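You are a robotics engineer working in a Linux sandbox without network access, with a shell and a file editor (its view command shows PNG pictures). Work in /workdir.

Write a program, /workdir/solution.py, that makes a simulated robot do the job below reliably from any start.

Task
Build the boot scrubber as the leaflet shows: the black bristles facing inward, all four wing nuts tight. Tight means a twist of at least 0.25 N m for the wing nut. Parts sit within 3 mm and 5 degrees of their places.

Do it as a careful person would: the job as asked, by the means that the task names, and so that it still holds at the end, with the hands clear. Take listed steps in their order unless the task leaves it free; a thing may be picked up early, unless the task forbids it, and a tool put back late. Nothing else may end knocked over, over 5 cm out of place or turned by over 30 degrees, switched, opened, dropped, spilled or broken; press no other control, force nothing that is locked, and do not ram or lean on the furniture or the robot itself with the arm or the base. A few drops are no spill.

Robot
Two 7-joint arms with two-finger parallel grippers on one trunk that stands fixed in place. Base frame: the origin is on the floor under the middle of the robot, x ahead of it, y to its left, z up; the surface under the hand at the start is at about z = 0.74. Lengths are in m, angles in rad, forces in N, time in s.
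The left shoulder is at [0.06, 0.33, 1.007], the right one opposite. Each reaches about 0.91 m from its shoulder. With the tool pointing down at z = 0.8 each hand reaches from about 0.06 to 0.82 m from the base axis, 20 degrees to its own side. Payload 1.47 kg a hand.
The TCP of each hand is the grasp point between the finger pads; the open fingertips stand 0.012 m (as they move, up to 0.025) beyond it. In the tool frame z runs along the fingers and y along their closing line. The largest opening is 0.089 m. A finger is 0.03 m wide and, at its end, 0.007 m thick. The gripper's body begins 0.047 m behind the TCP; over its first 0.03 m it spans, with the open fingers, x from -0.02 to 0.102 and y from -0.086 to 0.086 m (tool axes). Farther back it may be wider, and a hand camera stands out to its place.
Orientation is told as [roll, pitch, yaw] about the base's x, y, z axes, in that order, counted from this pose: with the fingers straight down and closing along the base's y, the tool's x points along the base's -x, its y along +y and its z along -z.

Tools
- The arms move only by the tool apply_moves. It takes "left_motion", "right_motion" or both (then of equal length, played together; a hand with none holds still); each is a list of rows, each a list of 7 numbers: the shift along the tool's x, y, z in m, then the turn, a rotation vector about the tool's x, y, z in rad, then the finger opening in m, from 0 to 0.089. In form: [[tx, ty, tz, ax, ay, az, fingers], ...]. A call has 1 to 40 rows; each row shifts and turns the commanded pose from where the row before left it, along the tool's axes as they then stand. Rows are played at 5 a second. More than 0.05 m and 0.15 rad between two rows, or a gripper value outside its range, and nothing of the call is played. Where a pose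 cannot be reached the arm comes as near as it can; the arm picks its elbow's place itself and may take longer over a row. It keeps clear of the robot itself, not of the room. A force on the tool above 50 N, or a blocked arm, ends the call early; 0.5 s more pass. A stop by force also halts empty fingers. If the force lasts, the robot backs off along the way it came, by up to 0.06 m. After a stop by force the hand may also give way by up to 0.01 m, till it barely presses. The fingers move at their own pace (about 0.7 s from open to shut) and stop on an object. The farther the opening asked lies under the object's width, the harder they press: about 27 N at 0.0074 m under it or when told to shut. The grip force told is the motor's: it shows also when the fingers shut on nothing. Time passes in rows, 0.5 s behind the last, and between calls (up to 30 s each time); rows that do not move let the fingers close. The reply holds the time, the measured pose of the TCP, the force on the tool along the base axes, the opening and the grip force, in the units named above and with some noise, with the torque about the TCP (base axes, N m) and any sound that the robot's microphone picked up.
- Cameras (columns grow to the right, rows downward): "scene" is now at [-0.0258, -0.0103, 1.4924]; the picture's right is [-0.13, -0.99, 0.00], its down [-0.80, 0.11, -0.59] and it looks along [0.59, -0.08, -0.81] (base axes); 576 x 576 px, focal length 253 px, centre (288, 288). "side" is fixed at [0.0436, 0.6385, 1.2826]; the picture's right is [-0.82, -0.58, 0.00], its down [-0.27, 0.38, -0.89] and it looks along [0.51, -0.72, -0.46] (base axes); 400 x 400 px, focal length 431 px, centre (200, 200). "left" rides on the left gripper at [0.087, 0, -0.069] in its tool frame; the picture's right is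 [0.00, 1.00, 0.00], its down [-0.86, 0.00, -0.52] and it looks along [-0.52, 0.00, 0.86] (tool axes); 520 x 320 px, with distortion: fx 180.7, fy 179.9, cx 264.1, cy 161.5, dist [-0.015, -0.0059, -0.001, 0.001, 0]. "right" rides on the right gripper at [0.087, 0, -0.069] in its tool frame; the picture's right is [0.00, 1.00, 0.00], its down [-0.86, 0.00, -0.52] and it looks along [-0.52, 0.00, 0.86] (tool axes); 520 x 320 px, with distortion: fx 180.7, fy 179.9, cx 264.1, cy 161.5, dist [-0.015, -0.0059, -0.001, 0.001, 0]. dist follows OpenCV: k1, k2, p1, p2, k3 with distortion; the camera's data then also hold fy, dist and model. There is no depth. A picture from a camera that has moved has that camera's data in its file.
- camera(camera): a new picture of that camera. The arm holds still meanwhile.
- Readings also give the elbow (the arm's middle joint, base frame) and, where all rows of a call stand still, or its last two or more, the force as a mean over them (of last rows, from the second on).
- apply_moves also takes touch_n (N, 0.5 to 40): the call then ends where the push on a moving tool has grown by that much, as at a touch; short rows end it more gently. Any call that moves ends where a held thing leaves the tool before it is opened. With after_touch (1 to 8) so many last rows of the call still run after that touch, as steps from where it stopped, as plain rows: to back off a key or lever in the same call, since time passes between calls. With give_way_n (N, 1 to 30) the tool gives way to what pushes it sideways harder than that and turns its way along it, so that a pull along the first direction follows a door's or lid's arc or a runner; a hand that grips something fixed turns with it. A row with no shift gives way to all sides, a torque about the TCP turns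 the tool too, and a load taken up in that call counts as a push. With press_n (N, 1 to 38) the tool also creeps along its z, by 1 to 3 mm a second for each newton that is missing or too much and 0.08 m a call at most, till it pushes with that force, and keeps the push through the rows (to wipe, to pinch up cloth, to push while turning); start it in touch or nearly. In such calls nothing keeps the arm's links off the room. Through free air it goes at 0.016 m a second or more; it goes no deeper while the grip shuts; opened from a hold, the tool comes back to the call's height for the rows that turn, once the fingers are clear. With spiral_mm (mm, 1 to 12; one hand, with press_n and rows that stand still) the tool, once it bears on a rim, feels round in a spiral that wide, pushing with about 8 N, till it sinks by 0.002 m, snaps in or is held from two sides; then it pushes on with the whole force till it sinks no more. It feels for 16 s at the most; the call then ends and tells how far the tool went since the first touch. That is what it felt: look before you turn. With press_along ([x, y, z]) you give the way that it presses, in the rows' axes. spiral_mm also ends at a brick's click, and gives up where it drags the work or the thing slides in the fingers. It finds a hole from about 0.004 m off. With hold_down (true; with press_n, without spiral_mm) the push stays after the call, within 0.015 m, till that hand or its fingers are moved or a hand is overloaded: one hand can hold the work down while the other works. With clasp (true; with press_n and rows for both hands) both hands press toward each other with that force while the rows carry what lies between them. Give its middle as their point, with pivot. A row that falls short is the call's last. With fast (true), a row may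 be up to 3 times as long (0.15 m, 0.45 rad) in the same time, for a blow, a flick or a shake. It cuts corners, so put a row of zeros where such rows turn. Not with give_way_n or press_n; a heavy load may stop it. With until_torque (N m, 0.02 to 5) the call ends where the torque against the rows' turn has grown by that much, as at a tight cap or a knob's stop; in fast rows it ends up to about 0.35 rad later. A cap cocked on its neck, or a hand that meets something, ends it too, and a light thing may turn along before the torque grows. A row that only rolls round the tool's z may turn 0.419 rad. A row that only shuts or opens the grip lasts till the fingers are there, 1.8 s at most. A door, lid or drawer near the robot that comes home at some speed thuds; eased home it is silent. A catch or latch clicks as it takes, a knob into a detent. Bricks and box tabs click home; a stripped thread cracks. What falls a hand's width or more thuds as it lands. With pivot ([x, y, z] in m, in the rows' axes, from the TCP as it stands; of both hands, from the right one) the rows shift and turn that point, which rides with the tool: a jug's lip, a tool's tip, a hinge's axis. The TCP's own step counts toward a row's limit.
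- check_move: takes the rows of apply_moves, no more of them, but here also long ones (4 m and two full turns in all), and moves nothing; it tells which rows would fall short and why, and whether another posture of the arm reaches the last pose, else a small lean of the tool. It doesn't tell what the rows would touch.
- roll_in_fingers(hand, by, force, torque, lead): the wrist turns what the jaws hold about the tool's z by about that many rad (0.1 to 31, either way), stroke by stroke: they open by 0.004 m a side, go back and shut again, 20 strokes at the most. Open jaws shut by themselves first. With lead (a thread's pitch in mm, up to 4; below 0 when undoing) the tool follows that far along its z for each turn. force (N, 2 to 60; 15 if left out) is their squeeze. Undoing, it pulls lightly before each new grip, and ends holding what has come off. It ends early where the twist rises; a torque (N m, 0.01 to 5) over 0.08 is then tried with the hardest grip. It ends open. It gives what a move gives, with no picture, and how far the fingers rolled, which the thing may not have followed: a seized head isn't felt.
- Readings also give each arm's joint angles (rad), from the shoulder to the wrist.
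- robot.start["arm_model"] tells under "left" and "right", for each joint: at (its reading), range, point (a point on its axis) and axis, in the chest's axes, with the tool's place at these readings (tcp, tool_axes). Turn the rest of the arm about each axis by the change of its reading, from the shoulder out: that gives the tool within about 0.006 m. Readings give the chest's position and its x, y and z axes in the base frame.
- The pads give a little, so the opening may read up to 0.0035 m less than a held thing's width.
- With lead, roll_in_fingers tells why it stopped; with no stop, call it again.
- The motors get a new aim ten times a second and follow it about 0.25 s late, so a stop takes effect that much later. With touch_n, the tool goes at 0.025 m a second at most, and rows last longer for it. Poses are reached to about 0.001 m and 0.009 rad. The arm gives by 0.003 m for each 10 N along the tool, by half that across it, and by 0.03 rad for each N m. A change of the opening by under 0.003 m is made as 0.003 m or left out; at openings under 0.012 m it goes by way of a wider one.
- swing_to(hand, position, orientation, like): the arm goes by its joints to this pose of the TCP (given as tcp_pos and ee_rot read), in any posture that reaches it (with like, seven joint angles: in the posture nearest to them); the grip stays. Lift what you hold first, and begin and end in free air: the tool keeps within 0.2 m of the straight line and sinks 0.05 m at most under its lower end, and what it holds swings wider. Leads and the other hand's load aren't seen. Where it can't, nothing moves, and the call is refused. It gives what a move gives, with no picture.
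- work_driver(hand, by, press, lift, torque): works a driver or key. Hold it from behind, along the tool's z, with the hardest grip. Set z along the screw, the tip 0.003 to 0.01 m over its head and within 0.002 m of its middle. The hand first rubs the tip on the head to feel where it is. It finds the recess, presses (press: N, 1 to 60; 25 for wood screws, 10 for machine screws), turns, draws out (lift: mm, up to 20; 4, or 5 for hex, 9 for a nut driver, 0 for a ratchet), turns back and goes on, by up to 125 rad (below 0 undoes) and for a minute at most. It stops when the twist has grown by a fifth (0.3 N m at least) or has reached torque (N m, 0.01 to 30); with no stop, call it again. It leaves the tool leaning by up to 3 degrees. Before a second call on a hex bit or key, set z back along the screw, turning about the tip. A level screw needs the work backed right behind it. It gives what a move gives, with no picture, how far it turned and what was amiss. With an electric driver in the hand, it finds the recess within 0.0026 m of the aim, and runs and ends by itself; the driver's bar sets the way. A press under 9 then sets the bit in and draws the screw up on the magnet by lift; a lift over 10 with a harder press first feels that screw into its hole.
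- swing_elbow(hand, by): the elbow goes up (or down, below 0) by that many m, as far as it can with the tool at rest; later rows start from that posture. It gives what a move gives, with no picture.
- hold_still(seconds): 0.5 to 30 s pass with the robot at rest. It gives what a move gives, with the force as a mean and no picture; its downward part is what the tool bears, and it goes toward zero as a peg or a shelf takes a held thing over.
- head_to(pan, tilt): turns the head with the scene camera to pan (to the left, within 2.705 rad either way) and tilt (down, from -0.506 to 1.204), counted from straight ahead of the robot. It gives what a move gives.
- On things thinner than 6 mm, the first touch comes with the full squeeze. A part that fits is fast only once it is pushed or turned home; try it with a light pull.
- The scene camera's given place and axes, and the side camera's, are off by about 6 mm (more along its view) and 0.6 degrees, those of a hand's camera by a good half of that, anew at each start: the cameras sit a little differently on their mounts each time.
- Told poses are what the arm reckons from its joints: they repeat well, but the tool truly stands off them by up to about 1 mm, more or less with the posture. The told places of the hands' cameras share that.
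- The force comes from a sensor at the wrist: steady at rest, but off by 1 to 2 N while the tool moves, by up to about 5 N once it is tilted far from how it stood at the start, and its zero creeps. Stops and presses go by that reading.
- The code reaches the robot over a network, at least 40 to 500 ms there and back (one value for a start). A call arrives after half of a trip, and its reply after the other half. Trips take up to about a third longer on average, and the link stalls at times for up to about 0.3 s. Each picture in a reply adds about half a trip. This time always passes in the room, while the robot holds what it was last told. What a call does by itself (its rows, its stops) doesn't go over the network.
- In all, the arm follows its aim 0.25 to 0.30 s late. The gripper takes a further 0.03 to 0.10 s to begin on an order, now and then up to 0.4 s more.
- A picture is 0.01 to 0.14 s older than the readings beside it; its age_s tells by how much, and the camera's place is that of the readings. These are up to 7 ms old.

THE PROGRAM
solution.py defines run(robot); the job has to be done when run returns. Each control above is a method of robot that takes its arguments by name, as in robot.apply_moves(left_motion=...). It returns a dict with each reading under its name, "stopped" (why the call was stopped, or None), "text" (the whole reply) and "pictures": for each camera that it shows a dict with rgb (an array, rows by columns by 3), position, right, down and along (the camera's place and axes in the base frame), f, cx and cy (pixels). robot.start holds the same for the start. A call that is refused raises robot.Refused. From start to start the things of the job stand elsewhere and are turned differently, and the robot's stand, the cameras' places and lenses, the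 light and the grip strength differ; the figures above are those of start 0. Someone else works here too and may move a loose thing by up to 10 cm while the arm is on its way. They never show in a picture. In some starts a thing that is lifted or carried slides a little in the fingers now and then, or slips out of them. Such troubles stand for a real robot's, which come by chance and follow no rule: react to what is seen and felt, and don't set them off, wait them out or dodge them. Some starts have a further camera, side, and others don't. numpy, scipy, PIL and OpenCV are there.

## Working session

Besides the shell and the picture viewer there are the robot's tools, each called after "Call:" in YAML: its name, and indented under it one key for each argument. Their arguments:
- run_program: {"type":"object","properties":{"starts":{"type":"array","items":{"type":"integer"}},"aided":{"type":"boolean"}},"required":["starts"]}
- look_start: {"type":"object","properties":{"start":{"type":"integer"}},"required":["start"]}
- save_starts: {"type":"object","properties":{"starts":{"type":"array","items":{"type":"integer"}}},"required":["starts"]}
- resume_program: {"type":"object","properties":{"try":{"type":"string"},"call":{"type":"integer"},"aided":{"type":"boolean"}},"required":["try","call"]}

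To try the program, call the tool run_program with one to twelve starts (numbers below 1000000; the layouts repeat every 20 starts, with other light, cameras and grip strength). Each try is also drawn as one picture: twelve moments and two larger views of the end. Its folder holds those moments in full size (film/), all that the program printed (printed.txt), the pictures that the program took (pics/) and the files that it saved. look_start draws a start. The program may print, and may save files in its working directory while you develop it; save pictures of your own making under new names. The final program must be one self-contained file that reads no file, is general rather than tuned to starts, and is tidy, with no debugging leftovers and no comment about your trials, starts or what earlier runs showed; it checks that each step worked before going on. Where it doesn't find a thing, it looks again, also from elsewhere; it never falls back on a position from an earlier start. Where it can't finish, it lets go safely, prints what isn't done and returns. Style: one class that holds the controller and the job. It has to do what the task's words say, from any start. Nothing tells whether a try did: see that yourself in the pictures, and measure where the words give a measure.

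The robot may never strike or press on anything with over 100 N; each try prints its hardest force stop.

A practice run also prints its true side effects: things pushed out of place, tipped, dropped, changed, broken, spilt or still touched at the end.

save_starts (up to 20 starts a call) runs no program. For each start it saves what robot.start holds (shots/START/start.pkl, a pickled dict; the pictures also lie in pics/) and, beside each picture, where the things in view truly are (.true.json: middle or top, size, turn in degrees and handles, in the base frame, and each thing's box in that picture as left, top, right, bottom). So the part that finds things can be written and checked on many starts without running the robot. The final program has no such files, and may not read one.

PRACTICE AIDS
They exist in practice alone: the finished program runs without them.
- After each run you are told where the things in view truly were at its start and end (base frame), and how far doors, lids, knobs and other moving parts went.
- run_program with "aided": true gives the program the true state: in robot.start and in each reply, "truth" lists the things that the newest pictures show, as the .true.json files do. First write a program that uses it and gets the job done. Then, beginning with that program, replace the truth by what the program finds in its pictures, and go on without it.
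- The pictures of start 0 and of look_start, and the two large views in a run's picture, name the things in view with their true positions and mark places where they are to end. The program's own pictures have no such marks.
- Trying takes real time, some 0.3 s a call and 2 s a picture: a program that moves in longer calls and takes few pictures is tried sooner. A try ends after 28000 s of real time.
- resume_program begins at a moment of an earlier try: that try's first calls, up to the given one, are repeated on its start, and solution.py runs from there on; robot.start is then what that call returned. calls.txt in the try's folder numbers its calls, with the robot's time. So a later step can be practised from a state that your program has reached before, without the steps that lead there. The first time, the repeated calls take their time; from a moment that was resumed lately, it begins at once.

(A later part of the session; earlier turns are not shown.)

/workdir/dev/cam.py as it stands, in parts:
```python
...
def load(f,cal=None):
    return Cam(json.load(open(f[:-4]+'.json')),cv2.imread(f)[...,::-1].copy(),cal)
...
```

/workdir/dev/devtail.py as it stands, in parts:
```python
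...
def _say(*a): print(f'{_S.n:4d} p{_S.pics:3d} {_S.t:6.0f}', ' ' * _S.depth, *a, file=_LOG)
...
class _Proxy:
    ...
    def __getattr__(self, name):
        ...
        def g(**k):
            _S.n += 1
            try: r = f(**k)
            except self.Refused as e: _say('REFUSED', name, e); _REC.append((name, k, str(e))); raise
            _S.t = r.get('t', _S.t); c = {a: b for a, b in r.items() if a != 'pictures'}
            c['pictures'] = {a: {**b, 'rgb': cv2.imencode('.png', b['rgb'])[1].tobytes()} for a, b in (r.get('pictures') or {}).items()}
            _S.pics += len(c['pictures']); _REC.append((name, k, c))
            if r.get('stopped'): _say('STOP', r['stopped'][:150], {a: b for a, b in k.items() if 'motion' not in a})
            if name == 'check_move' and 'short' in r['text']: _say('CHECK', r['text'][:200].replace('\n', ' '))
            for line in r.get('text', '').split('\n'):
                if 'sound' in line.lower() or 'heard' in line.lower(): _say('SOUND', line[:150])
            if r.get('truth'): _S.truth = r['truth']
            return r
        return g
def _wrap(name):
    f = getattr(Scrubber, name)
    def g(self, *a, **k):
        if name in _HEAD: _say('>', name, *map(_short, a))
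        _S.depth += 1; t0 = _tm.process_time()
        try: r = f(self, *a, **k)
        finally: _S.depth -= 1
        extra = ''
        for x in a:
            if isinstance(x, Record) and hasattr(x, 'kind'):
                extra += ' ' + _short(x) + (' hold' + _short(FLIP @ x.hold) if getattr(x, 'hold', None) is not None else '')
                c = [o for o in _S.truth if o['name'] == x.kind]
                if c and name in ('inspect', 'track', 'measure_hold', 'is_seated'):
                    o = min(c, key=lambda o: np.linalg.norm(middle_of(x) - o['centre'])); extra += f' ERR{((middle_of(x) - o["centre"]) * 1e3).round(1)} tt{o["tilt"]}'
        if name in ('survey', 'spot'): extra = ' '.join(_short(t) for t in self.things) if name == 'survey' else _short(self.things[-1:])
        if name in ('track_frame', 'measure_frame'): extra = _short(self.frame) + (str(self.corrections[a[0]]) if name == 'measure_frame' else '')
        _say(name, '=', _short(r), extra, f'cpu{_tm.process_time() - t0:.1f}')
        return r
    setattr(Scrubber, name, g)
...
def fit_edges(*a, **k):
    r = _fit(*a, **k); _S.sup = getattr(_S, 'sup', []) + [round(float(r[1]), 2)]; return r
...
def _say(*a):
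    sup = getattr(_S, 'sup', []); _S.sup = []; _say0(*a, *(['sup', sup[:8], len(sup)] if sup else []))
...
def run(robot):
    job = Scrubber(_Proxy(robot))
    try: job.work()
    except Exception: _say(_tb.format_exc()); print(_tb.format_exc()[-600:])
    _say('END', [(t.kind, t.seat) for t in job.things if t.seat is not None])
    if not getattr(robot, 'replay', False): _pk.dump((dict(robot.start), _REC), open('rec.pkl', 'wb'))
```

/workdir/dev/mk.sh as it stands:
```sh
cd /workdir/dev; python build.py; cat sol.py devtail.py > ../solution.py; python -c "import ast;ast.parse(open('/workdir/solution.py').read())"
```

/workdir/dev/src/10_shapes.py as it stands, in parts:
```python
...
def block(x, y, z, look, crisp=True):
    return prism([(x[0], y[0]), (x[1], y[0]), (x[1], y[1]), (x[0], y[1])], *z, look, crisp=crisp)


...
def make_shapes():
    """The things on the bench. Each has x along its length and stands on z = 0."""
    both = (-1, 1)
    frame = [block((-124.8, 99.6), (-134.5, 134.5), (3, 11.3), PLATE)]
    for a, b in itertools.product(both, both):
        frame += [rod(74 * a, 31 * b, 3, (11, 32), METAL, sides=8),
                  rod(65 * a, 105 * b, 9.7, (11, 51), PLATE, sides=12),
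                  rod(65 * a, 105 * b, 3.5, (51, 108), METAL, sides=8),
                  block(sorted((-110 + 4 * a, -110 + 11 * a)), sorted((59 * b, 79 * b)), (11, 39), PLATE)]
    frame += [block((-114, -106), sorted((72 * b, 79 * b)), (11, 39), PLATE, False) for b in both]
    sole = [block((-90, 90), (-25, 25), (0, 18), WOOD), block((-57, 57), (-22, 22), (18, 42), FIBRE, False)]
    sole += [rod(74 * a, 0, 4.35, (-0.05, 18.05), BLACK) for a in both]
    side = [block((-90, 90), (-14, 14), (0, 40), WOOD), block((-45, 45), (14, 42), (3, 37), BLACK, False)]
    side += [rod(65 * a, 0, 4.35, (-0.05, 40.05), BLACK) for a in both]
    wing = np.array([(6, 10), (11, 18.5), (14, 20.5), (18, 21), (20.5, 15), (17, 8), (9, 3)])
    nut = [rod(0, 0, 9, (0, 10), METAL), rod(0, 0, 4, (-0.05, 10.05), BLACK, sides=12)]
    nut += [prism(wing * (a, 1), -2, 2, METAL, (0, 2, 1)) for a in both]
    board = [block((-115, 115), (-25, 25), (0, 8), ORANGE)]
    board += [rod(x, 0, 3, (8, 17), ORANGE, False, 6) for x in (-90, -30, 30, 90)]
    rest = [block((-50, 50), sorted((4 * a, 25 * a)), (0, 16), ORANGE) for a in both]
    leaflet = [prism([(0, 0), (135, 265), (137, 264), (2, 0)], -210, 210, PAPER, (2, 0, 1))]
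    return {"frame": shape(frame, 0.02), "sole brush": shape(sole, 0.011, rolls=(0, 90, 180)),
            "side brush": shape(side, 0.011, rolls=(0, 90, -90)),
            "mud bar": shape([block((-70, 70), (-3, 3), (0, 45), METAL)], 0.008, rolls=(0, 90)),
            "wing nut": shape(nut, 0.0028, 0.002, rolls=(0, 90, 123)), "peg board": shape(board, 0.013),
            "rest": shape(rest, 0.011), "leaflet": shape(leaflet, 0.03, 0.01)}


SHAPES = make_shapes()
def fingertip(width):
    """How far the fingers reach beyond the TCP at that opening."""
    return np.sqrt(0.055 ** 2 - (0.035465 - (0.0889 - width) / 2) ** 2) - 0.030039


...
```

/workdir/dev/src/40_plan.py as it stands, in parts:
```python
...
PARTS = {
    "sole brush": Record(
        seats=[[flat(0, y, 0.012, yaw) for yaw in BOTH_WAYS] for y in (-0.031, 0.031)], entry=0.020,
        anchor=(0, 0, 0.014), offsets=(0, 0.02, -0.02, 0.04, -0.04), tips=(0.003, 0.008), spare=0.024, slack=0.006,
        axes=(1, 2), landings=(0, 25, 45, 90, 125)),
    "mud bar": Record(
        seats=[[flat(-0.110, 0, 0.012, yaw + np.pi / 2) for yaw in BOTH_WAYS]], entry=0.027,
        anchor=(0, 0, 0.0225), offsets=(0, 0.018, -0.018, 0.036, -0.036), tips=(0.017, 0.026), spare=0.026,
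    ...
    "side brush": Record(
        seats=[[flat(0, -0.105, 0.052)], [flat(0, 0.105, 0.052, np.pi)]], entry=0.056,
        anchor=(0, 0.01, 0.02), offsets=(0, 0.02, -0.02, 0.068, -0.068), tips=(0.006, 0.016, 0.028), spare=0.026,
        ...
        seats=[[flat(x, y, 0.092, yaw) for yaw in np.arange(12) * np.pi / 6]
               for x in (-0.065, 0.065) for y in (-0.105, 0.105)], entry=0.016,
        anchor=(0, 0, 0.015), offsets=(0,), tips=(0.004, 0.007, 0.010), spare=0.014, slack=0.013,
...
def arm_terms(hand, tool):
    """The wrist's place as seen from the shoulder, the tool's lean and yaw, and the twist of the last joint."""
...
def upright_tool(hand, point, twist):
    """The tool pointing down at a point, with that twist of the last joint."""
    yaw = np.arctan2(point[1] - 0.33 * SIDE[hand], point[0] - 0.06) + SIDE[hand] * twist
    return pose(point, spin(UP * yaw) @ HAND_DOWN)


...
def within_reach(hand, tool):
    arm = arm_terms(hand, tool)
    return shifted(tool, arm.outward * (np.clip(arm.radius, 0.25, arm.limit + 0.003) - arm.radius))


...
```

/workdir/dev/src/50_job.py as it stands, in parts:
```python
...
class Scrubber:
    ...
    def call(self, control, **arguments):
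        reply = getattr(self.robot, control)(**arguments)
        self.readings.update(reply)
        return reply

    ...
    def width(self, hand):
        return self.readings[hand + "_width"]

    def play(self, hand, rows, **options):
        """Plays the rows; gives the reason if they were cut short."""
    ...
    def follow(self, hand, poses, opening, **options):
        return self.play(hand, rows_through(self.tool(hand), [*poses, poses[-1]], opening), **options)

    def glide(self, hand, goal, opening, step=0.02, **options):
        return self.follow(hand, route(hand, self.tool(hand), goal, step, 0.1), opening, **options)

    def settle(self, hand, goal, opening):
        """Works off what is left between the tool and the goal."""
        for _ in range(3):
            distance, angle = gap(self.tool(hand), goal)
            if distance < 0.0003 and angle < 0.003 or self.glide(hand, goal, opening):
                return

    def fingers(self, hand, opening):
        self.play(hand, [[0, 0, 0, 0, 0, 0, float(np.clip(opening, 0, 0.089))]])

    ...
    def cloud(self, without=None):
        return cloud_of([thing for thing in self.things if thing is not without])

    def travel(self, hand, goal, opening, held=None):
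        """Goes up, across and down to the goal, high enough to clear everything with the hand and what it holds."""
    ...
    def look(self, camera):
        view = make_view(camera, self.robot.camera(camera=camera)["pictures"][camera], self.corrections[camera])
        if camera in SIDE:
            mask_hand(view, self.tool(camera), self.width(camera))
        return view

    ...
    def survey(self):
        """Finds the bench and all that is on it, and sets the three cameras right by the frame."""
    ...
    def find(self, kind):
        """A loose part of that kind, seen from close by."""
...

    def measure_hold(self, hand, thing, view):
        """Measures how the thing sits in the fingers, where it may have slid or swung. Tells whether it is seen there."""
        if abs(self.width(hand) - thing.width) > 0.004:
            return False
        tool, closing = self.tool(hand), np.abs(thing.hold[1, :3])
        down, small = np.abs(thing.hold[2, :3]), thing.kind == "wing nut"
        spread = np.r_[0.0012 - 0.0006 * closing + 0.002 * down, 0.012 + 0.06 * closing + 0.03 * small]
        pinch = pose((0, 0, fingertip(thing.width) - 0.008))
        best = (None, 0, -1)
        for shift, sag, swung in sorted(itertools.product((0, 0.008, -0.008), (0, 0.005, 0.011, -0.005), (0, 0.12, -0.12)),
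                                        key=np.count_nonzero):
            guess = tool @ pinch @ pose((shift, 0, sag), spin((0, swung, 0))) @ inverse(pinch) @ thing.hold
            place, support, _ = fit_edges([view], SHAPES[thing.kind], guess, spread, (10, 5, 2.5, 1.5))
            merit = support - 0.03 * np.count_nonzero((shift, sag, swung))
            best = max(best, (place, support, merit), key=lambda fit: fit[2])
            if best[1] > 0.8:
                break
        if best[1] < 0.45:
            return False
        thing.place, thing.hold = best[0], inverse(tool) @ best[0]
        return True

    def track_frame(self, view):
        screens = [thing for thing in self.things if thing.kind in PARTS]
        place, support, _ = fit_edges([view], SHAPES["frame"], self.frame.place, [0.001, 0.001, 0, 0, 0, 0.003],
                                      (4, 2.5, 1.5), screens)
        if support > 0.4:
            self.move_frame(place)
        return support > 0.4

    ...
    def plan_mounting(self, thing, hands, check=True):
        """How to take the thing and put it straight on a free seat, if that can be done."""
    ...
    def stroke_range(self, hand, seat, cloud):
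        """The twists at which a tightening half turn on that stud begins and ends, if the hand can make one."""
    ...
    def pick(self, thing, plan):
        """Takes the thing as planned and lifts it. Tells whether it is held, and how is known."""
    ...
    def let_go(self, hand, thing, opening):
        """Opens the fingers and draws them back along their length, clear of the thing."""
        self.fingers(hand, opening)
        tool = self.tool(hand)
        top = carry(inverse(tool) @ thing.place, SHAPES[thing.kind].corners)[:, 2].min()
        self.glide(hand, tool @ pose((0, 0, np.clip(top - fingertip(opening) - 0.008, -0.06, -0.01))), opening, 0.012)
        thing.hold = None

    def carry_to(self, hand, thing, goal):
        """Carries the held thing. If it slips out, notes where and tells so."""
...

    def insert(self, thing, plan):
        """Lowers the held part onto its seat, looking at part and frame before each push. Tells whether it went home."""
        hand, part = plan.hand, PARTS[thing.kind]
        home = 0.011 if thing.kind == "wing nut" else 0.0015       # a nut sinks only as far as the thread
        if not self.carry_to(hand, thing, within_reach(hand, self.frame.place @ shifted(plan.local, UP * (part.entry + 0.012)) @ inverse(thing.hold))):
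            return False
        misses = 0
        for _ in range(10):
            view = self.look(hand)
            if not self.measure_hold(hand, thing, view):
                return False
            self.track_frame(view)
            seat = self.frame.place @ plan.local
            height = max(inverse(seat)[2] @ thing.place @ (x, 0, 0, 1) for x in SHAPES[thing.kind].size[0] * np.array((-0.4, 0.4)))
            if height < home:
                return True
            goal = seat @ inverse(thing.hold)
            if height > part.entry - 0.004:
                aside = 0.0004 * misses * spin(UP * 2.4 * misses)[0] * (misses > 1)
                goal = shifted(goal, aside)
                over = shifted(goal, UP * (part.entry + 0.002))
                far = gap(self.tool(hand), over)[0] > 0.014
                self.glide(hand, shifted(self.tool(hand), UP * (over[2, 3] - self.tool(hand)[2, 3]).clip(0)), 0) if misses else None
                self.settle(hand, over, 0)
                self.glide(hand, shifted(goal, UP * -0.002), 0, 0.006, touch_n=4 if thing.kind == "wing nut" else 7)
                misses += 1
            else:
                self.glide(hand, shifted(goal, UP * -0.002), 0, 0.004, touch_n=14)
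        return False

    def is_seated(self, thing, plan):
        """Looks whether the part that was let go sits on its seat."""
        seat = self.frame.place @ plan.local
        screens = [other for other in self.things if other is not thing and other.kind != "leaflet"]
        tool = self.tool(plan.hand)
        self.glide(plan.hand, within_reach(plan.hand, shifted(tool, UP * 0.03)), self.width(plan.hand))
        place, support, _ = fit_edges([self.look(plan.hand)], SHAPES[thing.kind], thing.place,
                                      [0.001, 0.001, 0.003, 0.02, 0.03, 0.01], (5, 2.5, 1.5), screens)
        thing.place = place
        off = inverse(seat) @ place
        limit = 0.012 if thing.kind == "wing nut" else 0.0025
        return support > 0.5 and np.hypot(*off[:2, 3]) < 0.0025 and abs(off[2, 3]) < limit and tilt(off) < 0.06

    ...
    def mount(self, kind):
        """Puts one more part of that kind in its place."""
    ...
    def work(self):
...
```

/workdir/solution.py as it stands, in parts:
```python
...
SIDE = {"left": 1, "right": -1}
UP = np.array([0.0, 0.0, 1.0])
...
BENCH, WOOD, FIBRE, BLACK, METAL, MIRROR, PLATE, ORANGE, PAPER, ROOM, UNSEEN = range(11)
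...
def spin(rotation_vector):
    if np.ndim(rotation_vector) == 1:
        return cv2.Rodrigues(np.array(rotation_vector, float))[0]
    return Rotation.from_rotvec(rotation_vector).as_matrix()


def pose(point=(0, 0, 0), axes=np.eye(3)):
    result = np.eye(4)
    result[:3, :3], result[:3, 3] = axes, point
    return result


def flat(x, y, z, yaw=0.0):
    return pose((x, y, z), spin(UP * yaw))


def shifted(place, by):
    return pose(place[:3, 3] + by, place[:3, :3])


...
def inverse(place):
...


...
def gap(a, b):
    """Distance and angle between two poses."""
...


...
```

```bash
cd /workdir; awk '$1>=56 && $1<=100' runs/010_start5/log.txt | cut -c1-200 | grep -v "STOP\|plan_mounting\|> insert" | sed 's/cpu.*//' | head -30; python3 -c "
from PIL import Image
ims=[Image.open(f'runs/010_start5/pics/'+f) for f in sorted(__import__('os').listdir('runs/010_start5/pics')) if f.endswith('png') and f[:3] in ('024','025')]
W=Image.new('RGB',(1040,1280))
for i,im in enumerate(ims): W.paste(im.resize((1040,640),Image.BICUBIC),(0,640*i))
W.save('view/a0.png')"
```

```text
  59 p 19    147   is_seated = True  sole brush<0.4458 0.0805 0.7467 y179.8 t1.1> ERR[-1.5  0.3 -5.4] tt0 
  59 p 19    147  mount = None  
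  59 p 19    147  > mount sole brush
  64 p 21    162    recognise = <0.4850 -0.1340 0.7359 y2.4 t0.0>  
  64 p 21    162   inspect = True  sole brush<0.4850 -0.1340 0.7359 y2.4 t0.0> ERR[-0.  -0.  -4.1] tt0 
  66 p 21    162   > pick sole brush<0.4850 -0.1340 0.7359 y2.4 t0.0> plan(right c2.5 seat0 ax1 off-0.02 w0.050 op0.074 gc0.5 <0.4650 -0.1349 0.7615 y2.4 t180.0> tw3.5 -> <0.4265 0.0182 0.7746 y-0.1 t
  68 p 22    169    track = True  sole brush<0.4856 -0.1342 0.7356 y2.9 t0.1> ERR[ 0.6 -0.2 -4.4] tt0 
  69 p 22    171      play 2 {'touch_n': 6} z0.8010 w0.0739 F [-0.4, -0.3, 0.2] T [0.06, -0.06, 0.0] tw3.54
  73 p 22    178      play 8 {'touch_n': 6} z0.7616 w0.0739 F [-0.2, -0.1, 0.1] T [0.02, -0.04, 0.01] tw3.54
  79 p 23    185    measure_hold = True  sole brush<0.4943 -0.1329 0.7511 y3.1 t2.0> hold<-0.0280 -0.0002 -0.0293 y-179.9 t2.0> ERR[ 8.6  1.  -5.9] tt0 
  79 p 23    185   pick = True  sole brush<0.4943 -0.1329 0.7511 y3.1 t2.0> hold<-0.0280 -0.0002 -0.0293 y-179.9 t2.0> 
  80 p 23    191    carry_to = True  sole brush<0.4460 0.0177 0.7802 y-0.2 t0.2> hold<-0.0280 -0.0002 -0.0293 y-179.9 t2.0> 
  81 p 24    191    measure_hold = True  sole brush<0.4460 0.0178 0.7808 y-0.2 t0.3> hold<-0.0280 -0.0003 -0.0287 y-179.8 t1.7> ERR[ 8.1  0.9 -6.2] tt2 
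  81 p 24    191    track_frame = True frame<0.4456 0.0495 0.7370 y0.1 t0.2> 
  85 p 24    197      play 8 {'touch_n': 7} z0.7944 w0.0500 F [-1.0, -0.2, 1.2] T [-0.03, 0.07, 0.02] tw3.91
  86 p 25    197    measure_hold = True  sole brush<0.4461 0.0185 0.7669 y-0.1 t1.1> hold<-0.0279 -0.0003 -0.0269 y-179.9 t2.3> ERR[ 8.8  0.5 -5.1] tt0 
  86 p 25    197    track_frame = True frame<0.4459 0.0496 0.7370 y0.2 t0.2> 
  91 p 25    205      play 8 {'touch_n': 7} z0.7943 w0.0500 F [-0.9, -0.3, 0.8] T [-0.03, -0.17, -0.03] tw3.90
  92 p 26    205    measure_hold = True  sole brush<0.4456 0.0190 0.7670 y0.2 t1.0> hold<-0.0279 -0.0004 -0.0265 y-180.0 t2.8> ERR[ 8.3  1.  -5.1] tt0 
  92 p 26    205    track_frame = True frame<0.4457 0.0495 0.7370 y0.1 t0.2> 
  97 p 26    212      play 8 {'touch_n': 7} z0.7944 w0.0500 F [0.1, 0.1, 0.6] T [0.04, -0.22, 0.03] tw3.89
  98 p 27    212    measure_hold = True  sole brush<0.4459 0.0195 0.7679 y0.3 t0.1> hold<-0.0278 -0.0004 -0.0253 y180.0 t2.6> ERR[ 8.9  0.5 -4.2] tt0 
  98 p 27    212    track_frame = True frame<0.4455 0.0495 0.7370 y0.2 t0.2> 
```

View /workdir/view/a0.png

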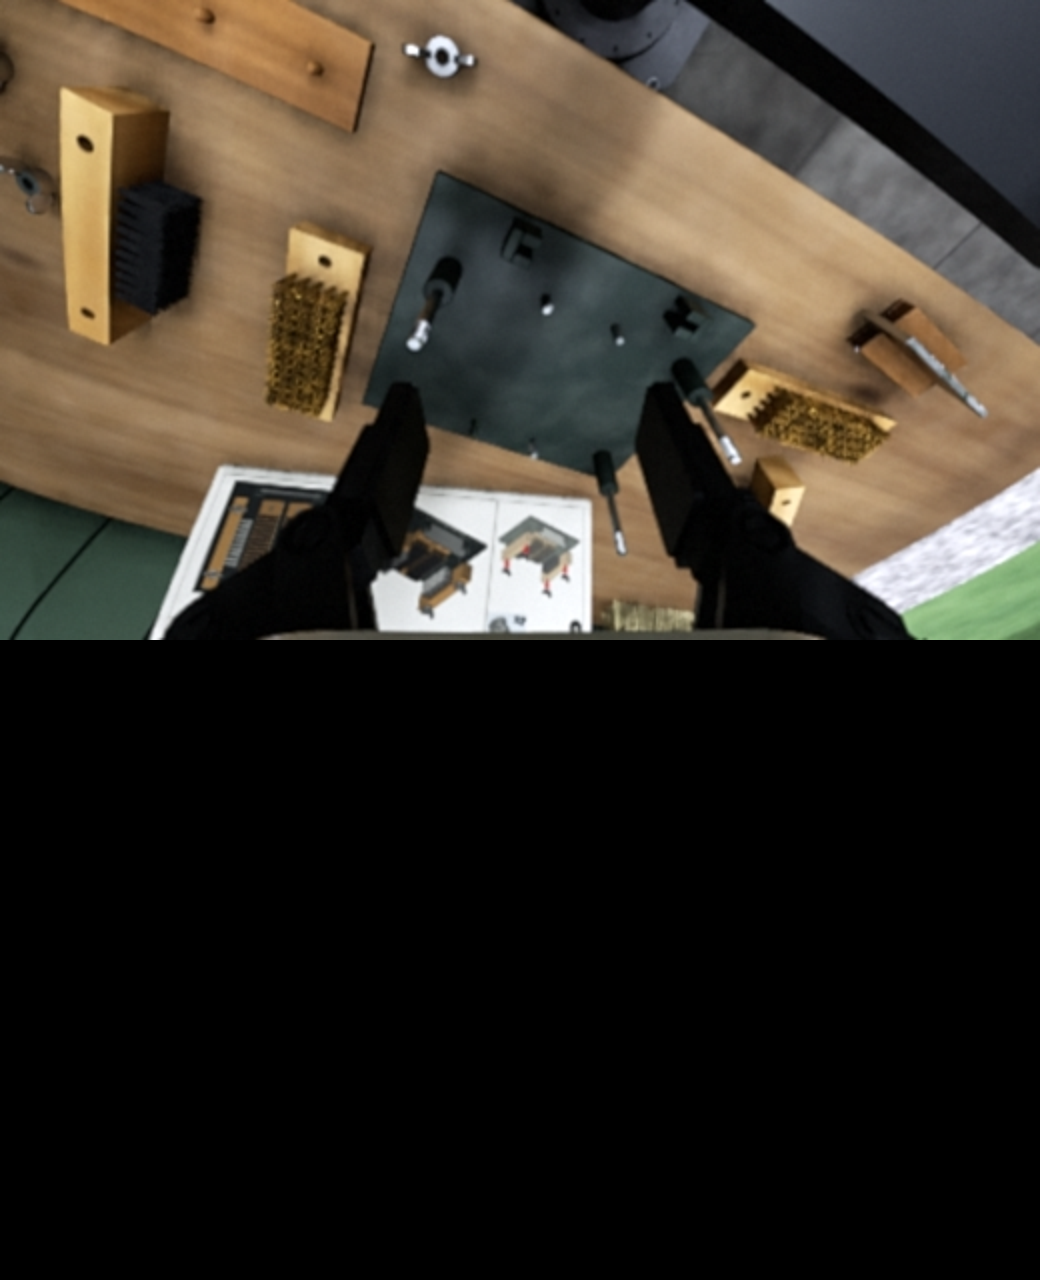

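```bash
cd /workdir; python3 -c "
from PIL import Image
import os
fs=[f for f in sorted(os.listdir('runs/010_start0/pics')) if f.endswith('png')]
print([f for f in fs if 255<=int(f[:3])<=345])
"; python3 - <<'E'
from PIL import Image
W=Image.new('RGB',(1560,960))
import os
fs=[f for f in sorted(os.listdir('/workdir/runs/010_start0/pics')) if f.endswith('png') and f[:3] in ('251','253','258','313')]
for i,f in enumerate(fs):
    im=Image.open('/workdir/runs/010_start0/pics/'+f).resize((780,480),Image.LANCZOS); W.paste(im,(780*(i%2),480*(i//2)))
W.save('/workdir/view/a0.png')
E
```

```text
['256_right.png', '258_right.png', '261_right.png', '273_right.png', '275_right.png', '280_right.png', '282_right.png', '287_right.png', '289_right.png', '291_right.png', '296_right.png', '308_right.png', '310_right.png', '315_right.png', '319_right.png', '321_right.png', '324_right.png', '327_right.png', '338_right.png', '341_right.png']
```

View /workdir/view/a0.png

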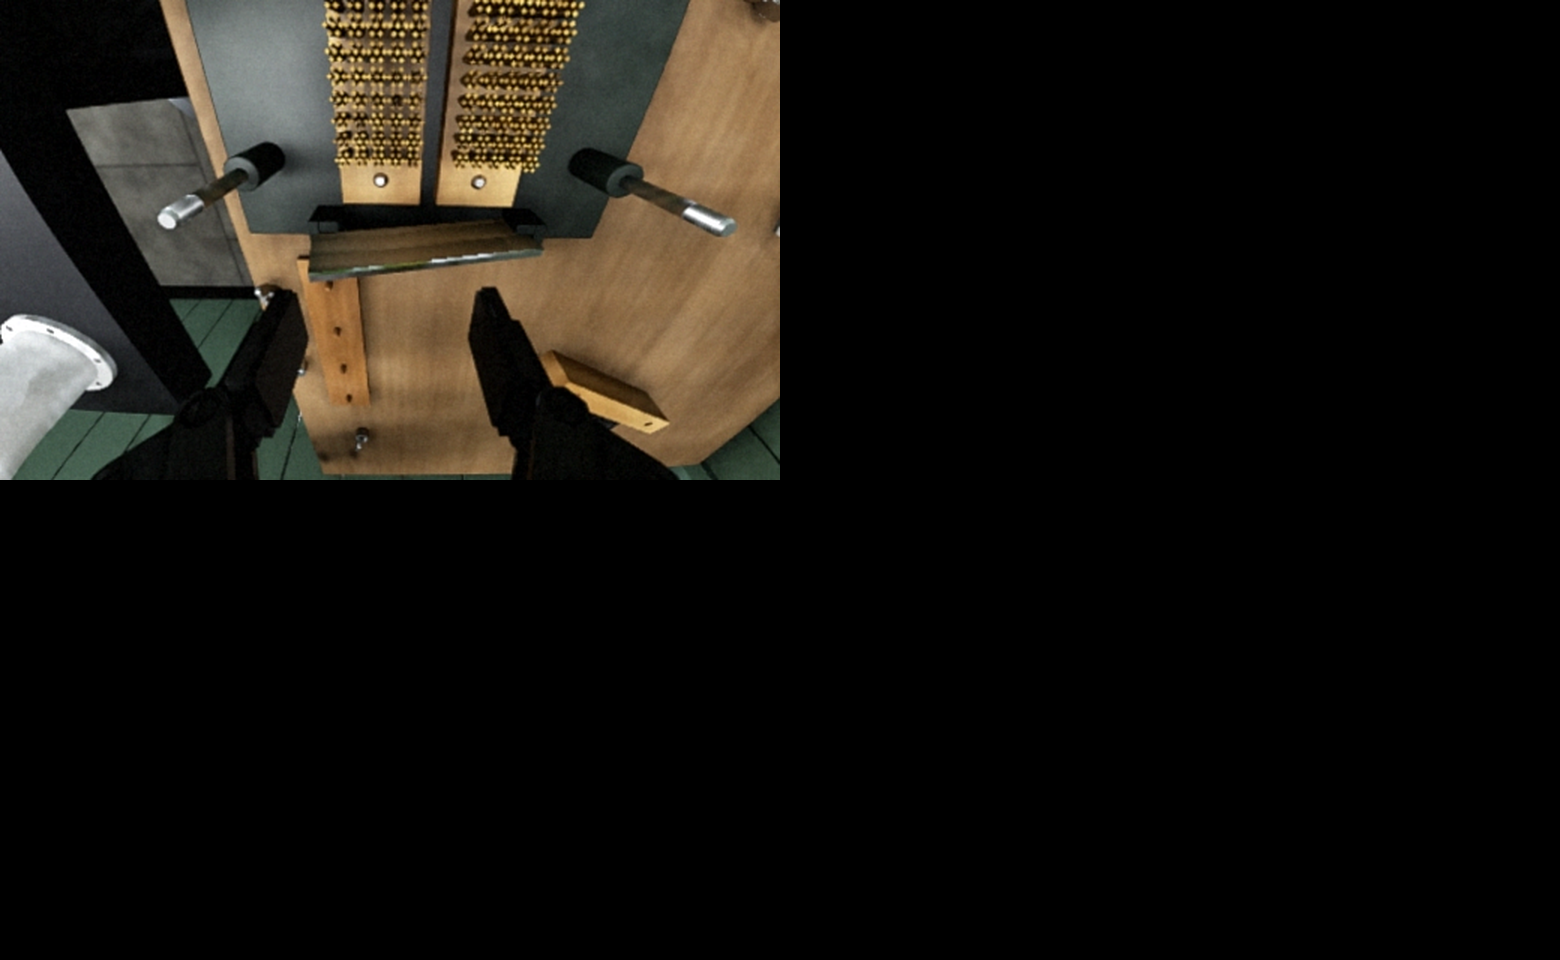

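```bash
cd /workdir/dev; python3 - <<'E'
import re
p='src/10_shapes.py'; s=open(p).read()
s=s.replace('''    frame = [block((-124.8, 99.6), (-134.5, 134.5), (3, 11.3), PLATE)]
''','''    frame = [block((-124.8, 99.6), (-134.5, 134.5), (3, 11.3), PLATE), block((-99, 75), (-110, 110), (0, 3), PLATE, False)]
''')
open(p,'w').write(s)
p='src/40_plan.py'; s=open(p).read()
s=s.replace("anchor=(0, 0, 0.014), offsets=(0, 0.02, -0.02, 0.04, -0.04), tips=(0.003, 0.008), spare=0.024, slack=0.006,","anchor=(0, 0, 0.014), offsets=(0, 0.02, -0.02, 0.04, -0.04), tips=(0.021, 0.003), spare=0.024, slack=0.008,")
open(p,'w').write(s)
p='src/50_job.py'; s=open(p).read()
a=s.index("    def measure_hold("); b=s.index("    def track_frame(")
s=s[:a]+'''    def measure_hold(self, hand, thing, view):
        """Measures how the thing sits in the fingers, where it may have slid or swung. Tells whether it is seen there."""
        if abs(self.width(hand) - thing.width) > 0.004:
            return False
        tool, model = self.tool(hand), SHAPES[thing.kind]
        held, closing = tool @ thing.hold, np.abs(thing.hold[1, :3])
        steady = np.r_[0.0002 + 0.003 * np.abs(held[2, :3]), np.full(3, 0.002)]
        fits = [fit_edges([view], model, shifted(held, -UP * sag), steady, (8, 4, 2.5, 1.5))[:2]
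                for sag in (0, 0.006, 0.012, -0.005)]
        place, support = max(fits, key=lambda fit: fit[1] - 4 * gap(fit[0], held)[0])
        if support < 0.8:
            pinch = tool @ pose((0, 0, fingertip(thing.width) - 0.008))
            free = np.r_[0.003 - 0.0027 * closing, 0.004 + 0.04 * closing]
            fits = [fit_edges([view], model, pinch @ pose((shift, 0, 0), spin((0, swung, 0))) @ inverse(pinch) @ place,
                              free, (10, 5, 2.5, 1.5))[:2]
                    for shift, swung in itertools.product((0, 0.008, -0.008, 0.02, -0.02), (0, 0.1, -0.1))]
            place, support = max([(place, support), *((place, support - 0.15) for place, support in fits)],
                                 key=lambda fit: fit[1] - 4 * gap(fit[0], held)[0])
        if support < 0.45:
            return False
        thing.place, thing.hold = place, inverse(tool) @ place
        return True

'''+s[b:]
a=s.index("    def insert("); b=s.index("    def is_seated(")
s=s[:a]+'''    def insert(self, thing, plan):
        """Lowers the held part onto its seat, looking at part and frame before each try. Tells whether it went on."""
        hand, part = plan.hand, PARTS[thing.kind]
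        height = part.entry + 0.003
        hover = self.frame.place @ shifted(plan.local, UP * (height + 0.009)) @ inverse(thing.hold)
        if not self.carry_to(hand, thing, within_reach(hand, hover)):
            return False
        for miss in range(9):
            view = self.look(hand)
            if not self.measure_hold(hand, thing, view):
                return False
            self.track_frame(view)
            aside = pose(0.0005 * np.sqrt(max(miss - 1, 0)) * spin(UP * 2.4 * miss)[0])
            goal = self.frame.place @ plan.local @ aside @ inverse(thing.hold)
            self.settle(hand, shifted(goal, UP * height), 0)
            self.sink(hand, height + 0.002, 0, 3 + miss // 2)
            height = self.tool(hand)[2, 3] - goal[2, 3]
            if height < part.home:
                return True
            height = min(height + 0.006, part.entry + 0.003)
            self.glide(hand, shifted(self.tool(hand), UP * 0.006), 0)
        return False

    def sink(self, hand, depth, opening, force):
        """Goes straight down, slowly, until it meets that force."""
        start = self.tool(hand)
        return self.follow(hand, [shifted(start, -UP * z) for z in np.linspace(0, depth, int(depth / 0.001) + 2)[1:]],
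                           opening, touch_n=force)

'''+s[b:]
open(p,'w').write(s)
p='src/40_plan.py'; s=open(p).read()
s=s.replace("entry=0.020,","entry=0.020, home=0.004,").replace("entry=0.027,","entry=0.027, home=0.012,").replace("entry=0.056,","entry=0.056, home=0.02,").replace("entry=0.016,","entry=0.016, home=0.011,")
open(p,'w').write(s)

p='devtail.py'; s=open(p).read()
s=s.replace("""{a: {**b, 'rgb': cv2.imencode('.png', b['rgb'])[1].tobytes()} for a, b in (r.get('pictures') or {}).items()}""","""{a: {**b, 'rgb': None} for a, b in (r.get('pictures') or {}).items()}; c['text'] = c.get('text', '')[:400]""")
s=s.replace("""        _S.depth += 1; t0 = _tm.process_time()
""","""        _S.depth += 1; t0 = _tm.process_time()
        if name in _CASED: case = dict(name=name, n=_S.n, args=_lean(a), things=_lean(self.things), corr=_lean(self.corrections), read={q: w for q, w in self.readings.items() if q not in ('pictures', 'text', 'truth', 'arm_model')}, bench=self.bench, truth=_S.truth); _CASES.append(case)
""")
s=s.replace("""        extra = ''
""","""        extra = ''
        if name in _CASED: case.update(result=_lean(r), after=_lean(a))
""")
s=s.replace("def _wrap(name):","""_CASED = ('measure_hold', 'track_frame', 'track', 'recognise', 'measure_frame'); _CASES = []
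def _lean(x):
    if isinstance(x, Record):
        if hasattr(x, 'rgb'): return Record(pic=x.pic, name=x.name, tool=x.screens[0][1] if x.screens else None, width=x.width)
        return Record(**{q: _lean(w) for q, w in vars(x).items()})
    if isinstance(x, (list, tuple)): return [_lean(i) for i in x]
    if isinstance(x, dict): return {q: _lean(w) for q, w in x.items()}
    return x.copy() if isinstance(x, np.ndarray) else x
_look = Scrubber.look
def _l(self, camera):
    v = _look(self, camera); v.pic = _S.pics; v.width = self.width(camera) if camera in SIDE else 0; return v
Scrubber.look = _l
def _wrap(name):""")
s=s.replace("""    try: job.work()
""","""    try: _TEST(job) if '_TEST' in globals() else job.work()
""")
s=s.replace("""_pk.dump((dict(robot.start), _REC), open('rec.pkl', 'wb'))""","""_pk.dump(({**robot.start, 'pictures': None}, _REC, _CASES), open('rec.pkl', 'wb'))""")
open(p,'w').write(s)
E
cat mk.sh build.py
cat > x1.py <<'E'


def _hold(job, kind):
    for _ in range(6):
        thing = job.find(kind); plan = job.plan_mounting(thing, SIDE)
        if not job.pick(thing, plan): continue
        hover = job.frame.place @ shifted(plan.local, UP * (PARTS[kind].entry + 0.012)) @ inverse(thing.hold)
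        if job.carry_to(plan.hand, thing, within_reach(plan.hand, hover)): return thing, plan
def _grid(job, kind, offsets, depth):
    thing, plan = _hold(job, kind); part = PARTS[kind]
    for dx, dy, dyaw in offsets:
        hand = plan.hand
        v = job.look(hand)
        if not job.measure_hold(hand, thing, v):
            job.let_go(hand, thing, thing.width + part.slack); thing, plan = _hold(job, kind); continue
        job.track_frame(v)
        goal = job.frame.place @ plan.local @ flat(dx / 1e3, dy / 1e3, 0, np.radians(dyaw)) @ inverse(thing.hold)
        job.settle(hand, shifted(goal, UP * (part.entry + 0.003)), 0)
        st = job.sink(hand, depth, 0, 3); T = job.tool(hand)
        off = inverse(job.frame.place @ plan.local) @ T @ thing.hold
        _say('GRID', kind, (dx, dy, dyaw), 'stop' if st else 'free', 'h%.1f' % (off[2, 3] * 1e3), 'at', (off[:2, 3] * 1e3).round(1), 'F', job.readings[hand + '_force'], 'T', job.readings[hand + '_wrist_torque'])
        job.glide(hand, shifted(T, UP * (goal[2, 3] + part.entry + 0.006 - T[2, 3])), 0, 0.01)
    home = job.insert(thing, plan)
    job.let_go(plan.hand, thing, thing.width + part.slack)
    if home and job.is_seated(thing, plan): thing.seat = plan.seat
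    return thing, plan
def _cross(*sizes, yaws=()):
    return [(0, 0, 0)] + [o for s in sizes for o in ((s, 0, 0), (-s, 0, 0), (0, s, 0), (0, -s, 0), (0, 0, 0))] + [(0, 0, y * k) for y in yaws for k in (1, -1)]
def _truth(job, hand, kind, near):
    job.look(hand); c = [o for o in _S.truth if o['name'] == kind]
    if c: o = min(c, key=lambda o: np.linalg.norm(np.array(o['centre'][:2]) - near[:2])); _say('TRUTH', o['centre'], o['yaw'], o['tilt'], o['foot_top_z'], [(f['centre'], f['yaw']) for f in _S.truth if 'frame' in f['name']])
def _wrench(job, hand, thing, limit):
    begin, end = job.stroke_range(hand, thing.seat, job.cloud(thing))
    seat = (job.frame.place @ PARTS["wing nut"].seats[thing.seat][0])[:3, 3]
    point = seat + UP * (0.006 + fingertip(0.022))
    level = upright_tool(hand, point, end)
    left = (np.arctan2(*level[1::-1, 0]) * -1 + np.arctan2(*thing.place[1::-1, 0])) % np.pi
    start = upright_tool(hand, point, end + SIDE[hand] * left)
    job.travel(hand, shifted(start, UP * 0.03), 0.052); job.settle(hand, shifted(start, UP * 0.03), 0.052)
    job.glide(hand, start, 0.052, 0.008, touch_n=5); job.settle(hand, start, 0.052)
    for stroke in range(20):
        job.fingers(hand, 0.022)
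        if stroke < 10:
            n = int(left / 0.39) + 1
            st = job.play(hand, [[0, 0, 0, 0, 0, left / n, 0.022]] * n, until_torque=0.15)
        else:
            n = int(left / 0.1) + 1
            st = job.play(hand, [[0, 0, 0, 0, 0, left / n, 0.022]] * n, until_torque=0.1)
        if st:
            for k in range(60):
                r = job.call('apply_moves', **{hand + '_motion': [[0, 0, 0, 0, 0, 0.04, 0.022]] + [[0, 0, 0, 0, 0, 0, 0.022]] * 2})
                _say('CURVE tw%.3f' % arm_terms(hand, job.tool(hand)).twist, r[hand + '_wrist_torque'], r[hand + '_force'], r[hand + '_width'], r[hand + '_grip_force'], [l for l in r['text'].split('\n') if 'crack' in l or 'click' in l])
                if k % 5 == 0: _truth(job, hand, 'wing nut', seat)
                if r[hand + '_wrist_torque'][2] > limit: break
            job.fingers(hand, 0.052); _truth(job, hand, 'wing nut', seat)
            job.glide(hand, shifted(job.tool(hand), UP * 0.04), 0.052); _truth(job, hand, 'wing nut', seat)
            return
        job.fingers(hand, 0.052); _truth(job, hand, 'wing nut', seat)
        job.play(hand, [[0, 0, 0, 0, 0, -np.pi / 8, 0.052]] * 8); left = np.pi
        T = job.tool(hand); _say('drift', (T[:3, 3] - point) * 1e3)
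        job.settle(hand, upright_tool(hand, point, begin), 0.052)
def _TEST(job):
    f = [o for o in job.robot.start['truth'] if 'frame' in o['name']][0]['centre']; _say(f)
    import builtins
    mode = _MODES[min(_MODES, key=lambda q: np.hypot(q[0] - f[0], q[1] - f[1]))]
    job.survey()
    if mode == 'side':
        _grid(job, 'side brush', _cross(0.5, 1.0, 1.6, 2.5, yaws=(0.5, 1.0)), 0.029)
    if mode == 'sole':
        _grid(job, 'sole brush', _cross(1.0, 1.6, 2.4), 0.010); job.mount('sole brush')
        _grid(job, 'mud bar', [(0, 0, 0)] + [(0, y, 0) for y in (0.7, -0.7, 1.3, -1.3, 2, -2)] + [(x, 0, 0) for x in (1, -1, 2, -2, 3, -3)], 0.010)
    if mode[:3] == 'nut':
        job.mount('side brush'); job.mount('side brush')
        if mode == 'nutgrid': thing, plan = _grid(job, 'wing nut', _cross(0.8, 1.6, 2.4), 0.013)
        else: thing, plan = _grid(job, 'wing nut', [], 0.013)
        thing.seat = plan.seat
        _wrench(job, plan.hand, thing, 0.6 if mode == 'nutgrid' else 1.2)
E
python3 - <<'E'
import json
M={}
for s,m in ((0,'side'),(7,'side'),(2,'sole'),(5,'sole'),(3,'nutgrid'),(8,'nut'),(17,'nut')):
    T=json.load(open(f'/workdir/shots/{s}/pics/000_scene.true.json')) if __import__('os').path.exists(f'/workdir/shots/{s}/pics/000_scene.true.json') else None
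    if T is None: print(__import__('os').listdir(f'/workdir/shots/{s}'),__import__('os').listdir(f'/workdir/shots/{s}/pics')); break
    T=T if isinstance(T,list) else [v for v in T.values() if isinstance(v,list)][0]
    f=[o for o in T if 'frame' in o['name']][0]['centre']; M[tuple(f[:2])]=m
print(M); open('/workdir/dev/x1.py','a').write(f'_MODES = {M}\n')
E
sh mk.sh; cat x1.py >> ../solution.py; python3 -c "import ast;ast.parse(open('/workdir/solution.py').read())"
```

```text
cd /workdir/dev; python build.py; cat sol.py devtail.py > ../solution.py; python -c "import ast;ast.parse(open('/workdir/solution.py').read())"
import glob
s=''.join(open(f).read() for f in sorted(glob.glob('/workdir/dev/src/*.py')))
open('/workdir/dev/sol.py','w').write(s)
{(0.481, -0.053): 'side', (0.59, 0.027): 'side', (0.483, 0.077): 'sole', (0.434, 0.049): 'sole', (0.45, 0.029): 'nutgrid', (0.423, 0.005): 'nut', (0.505, 0.084): 'nut'}
```

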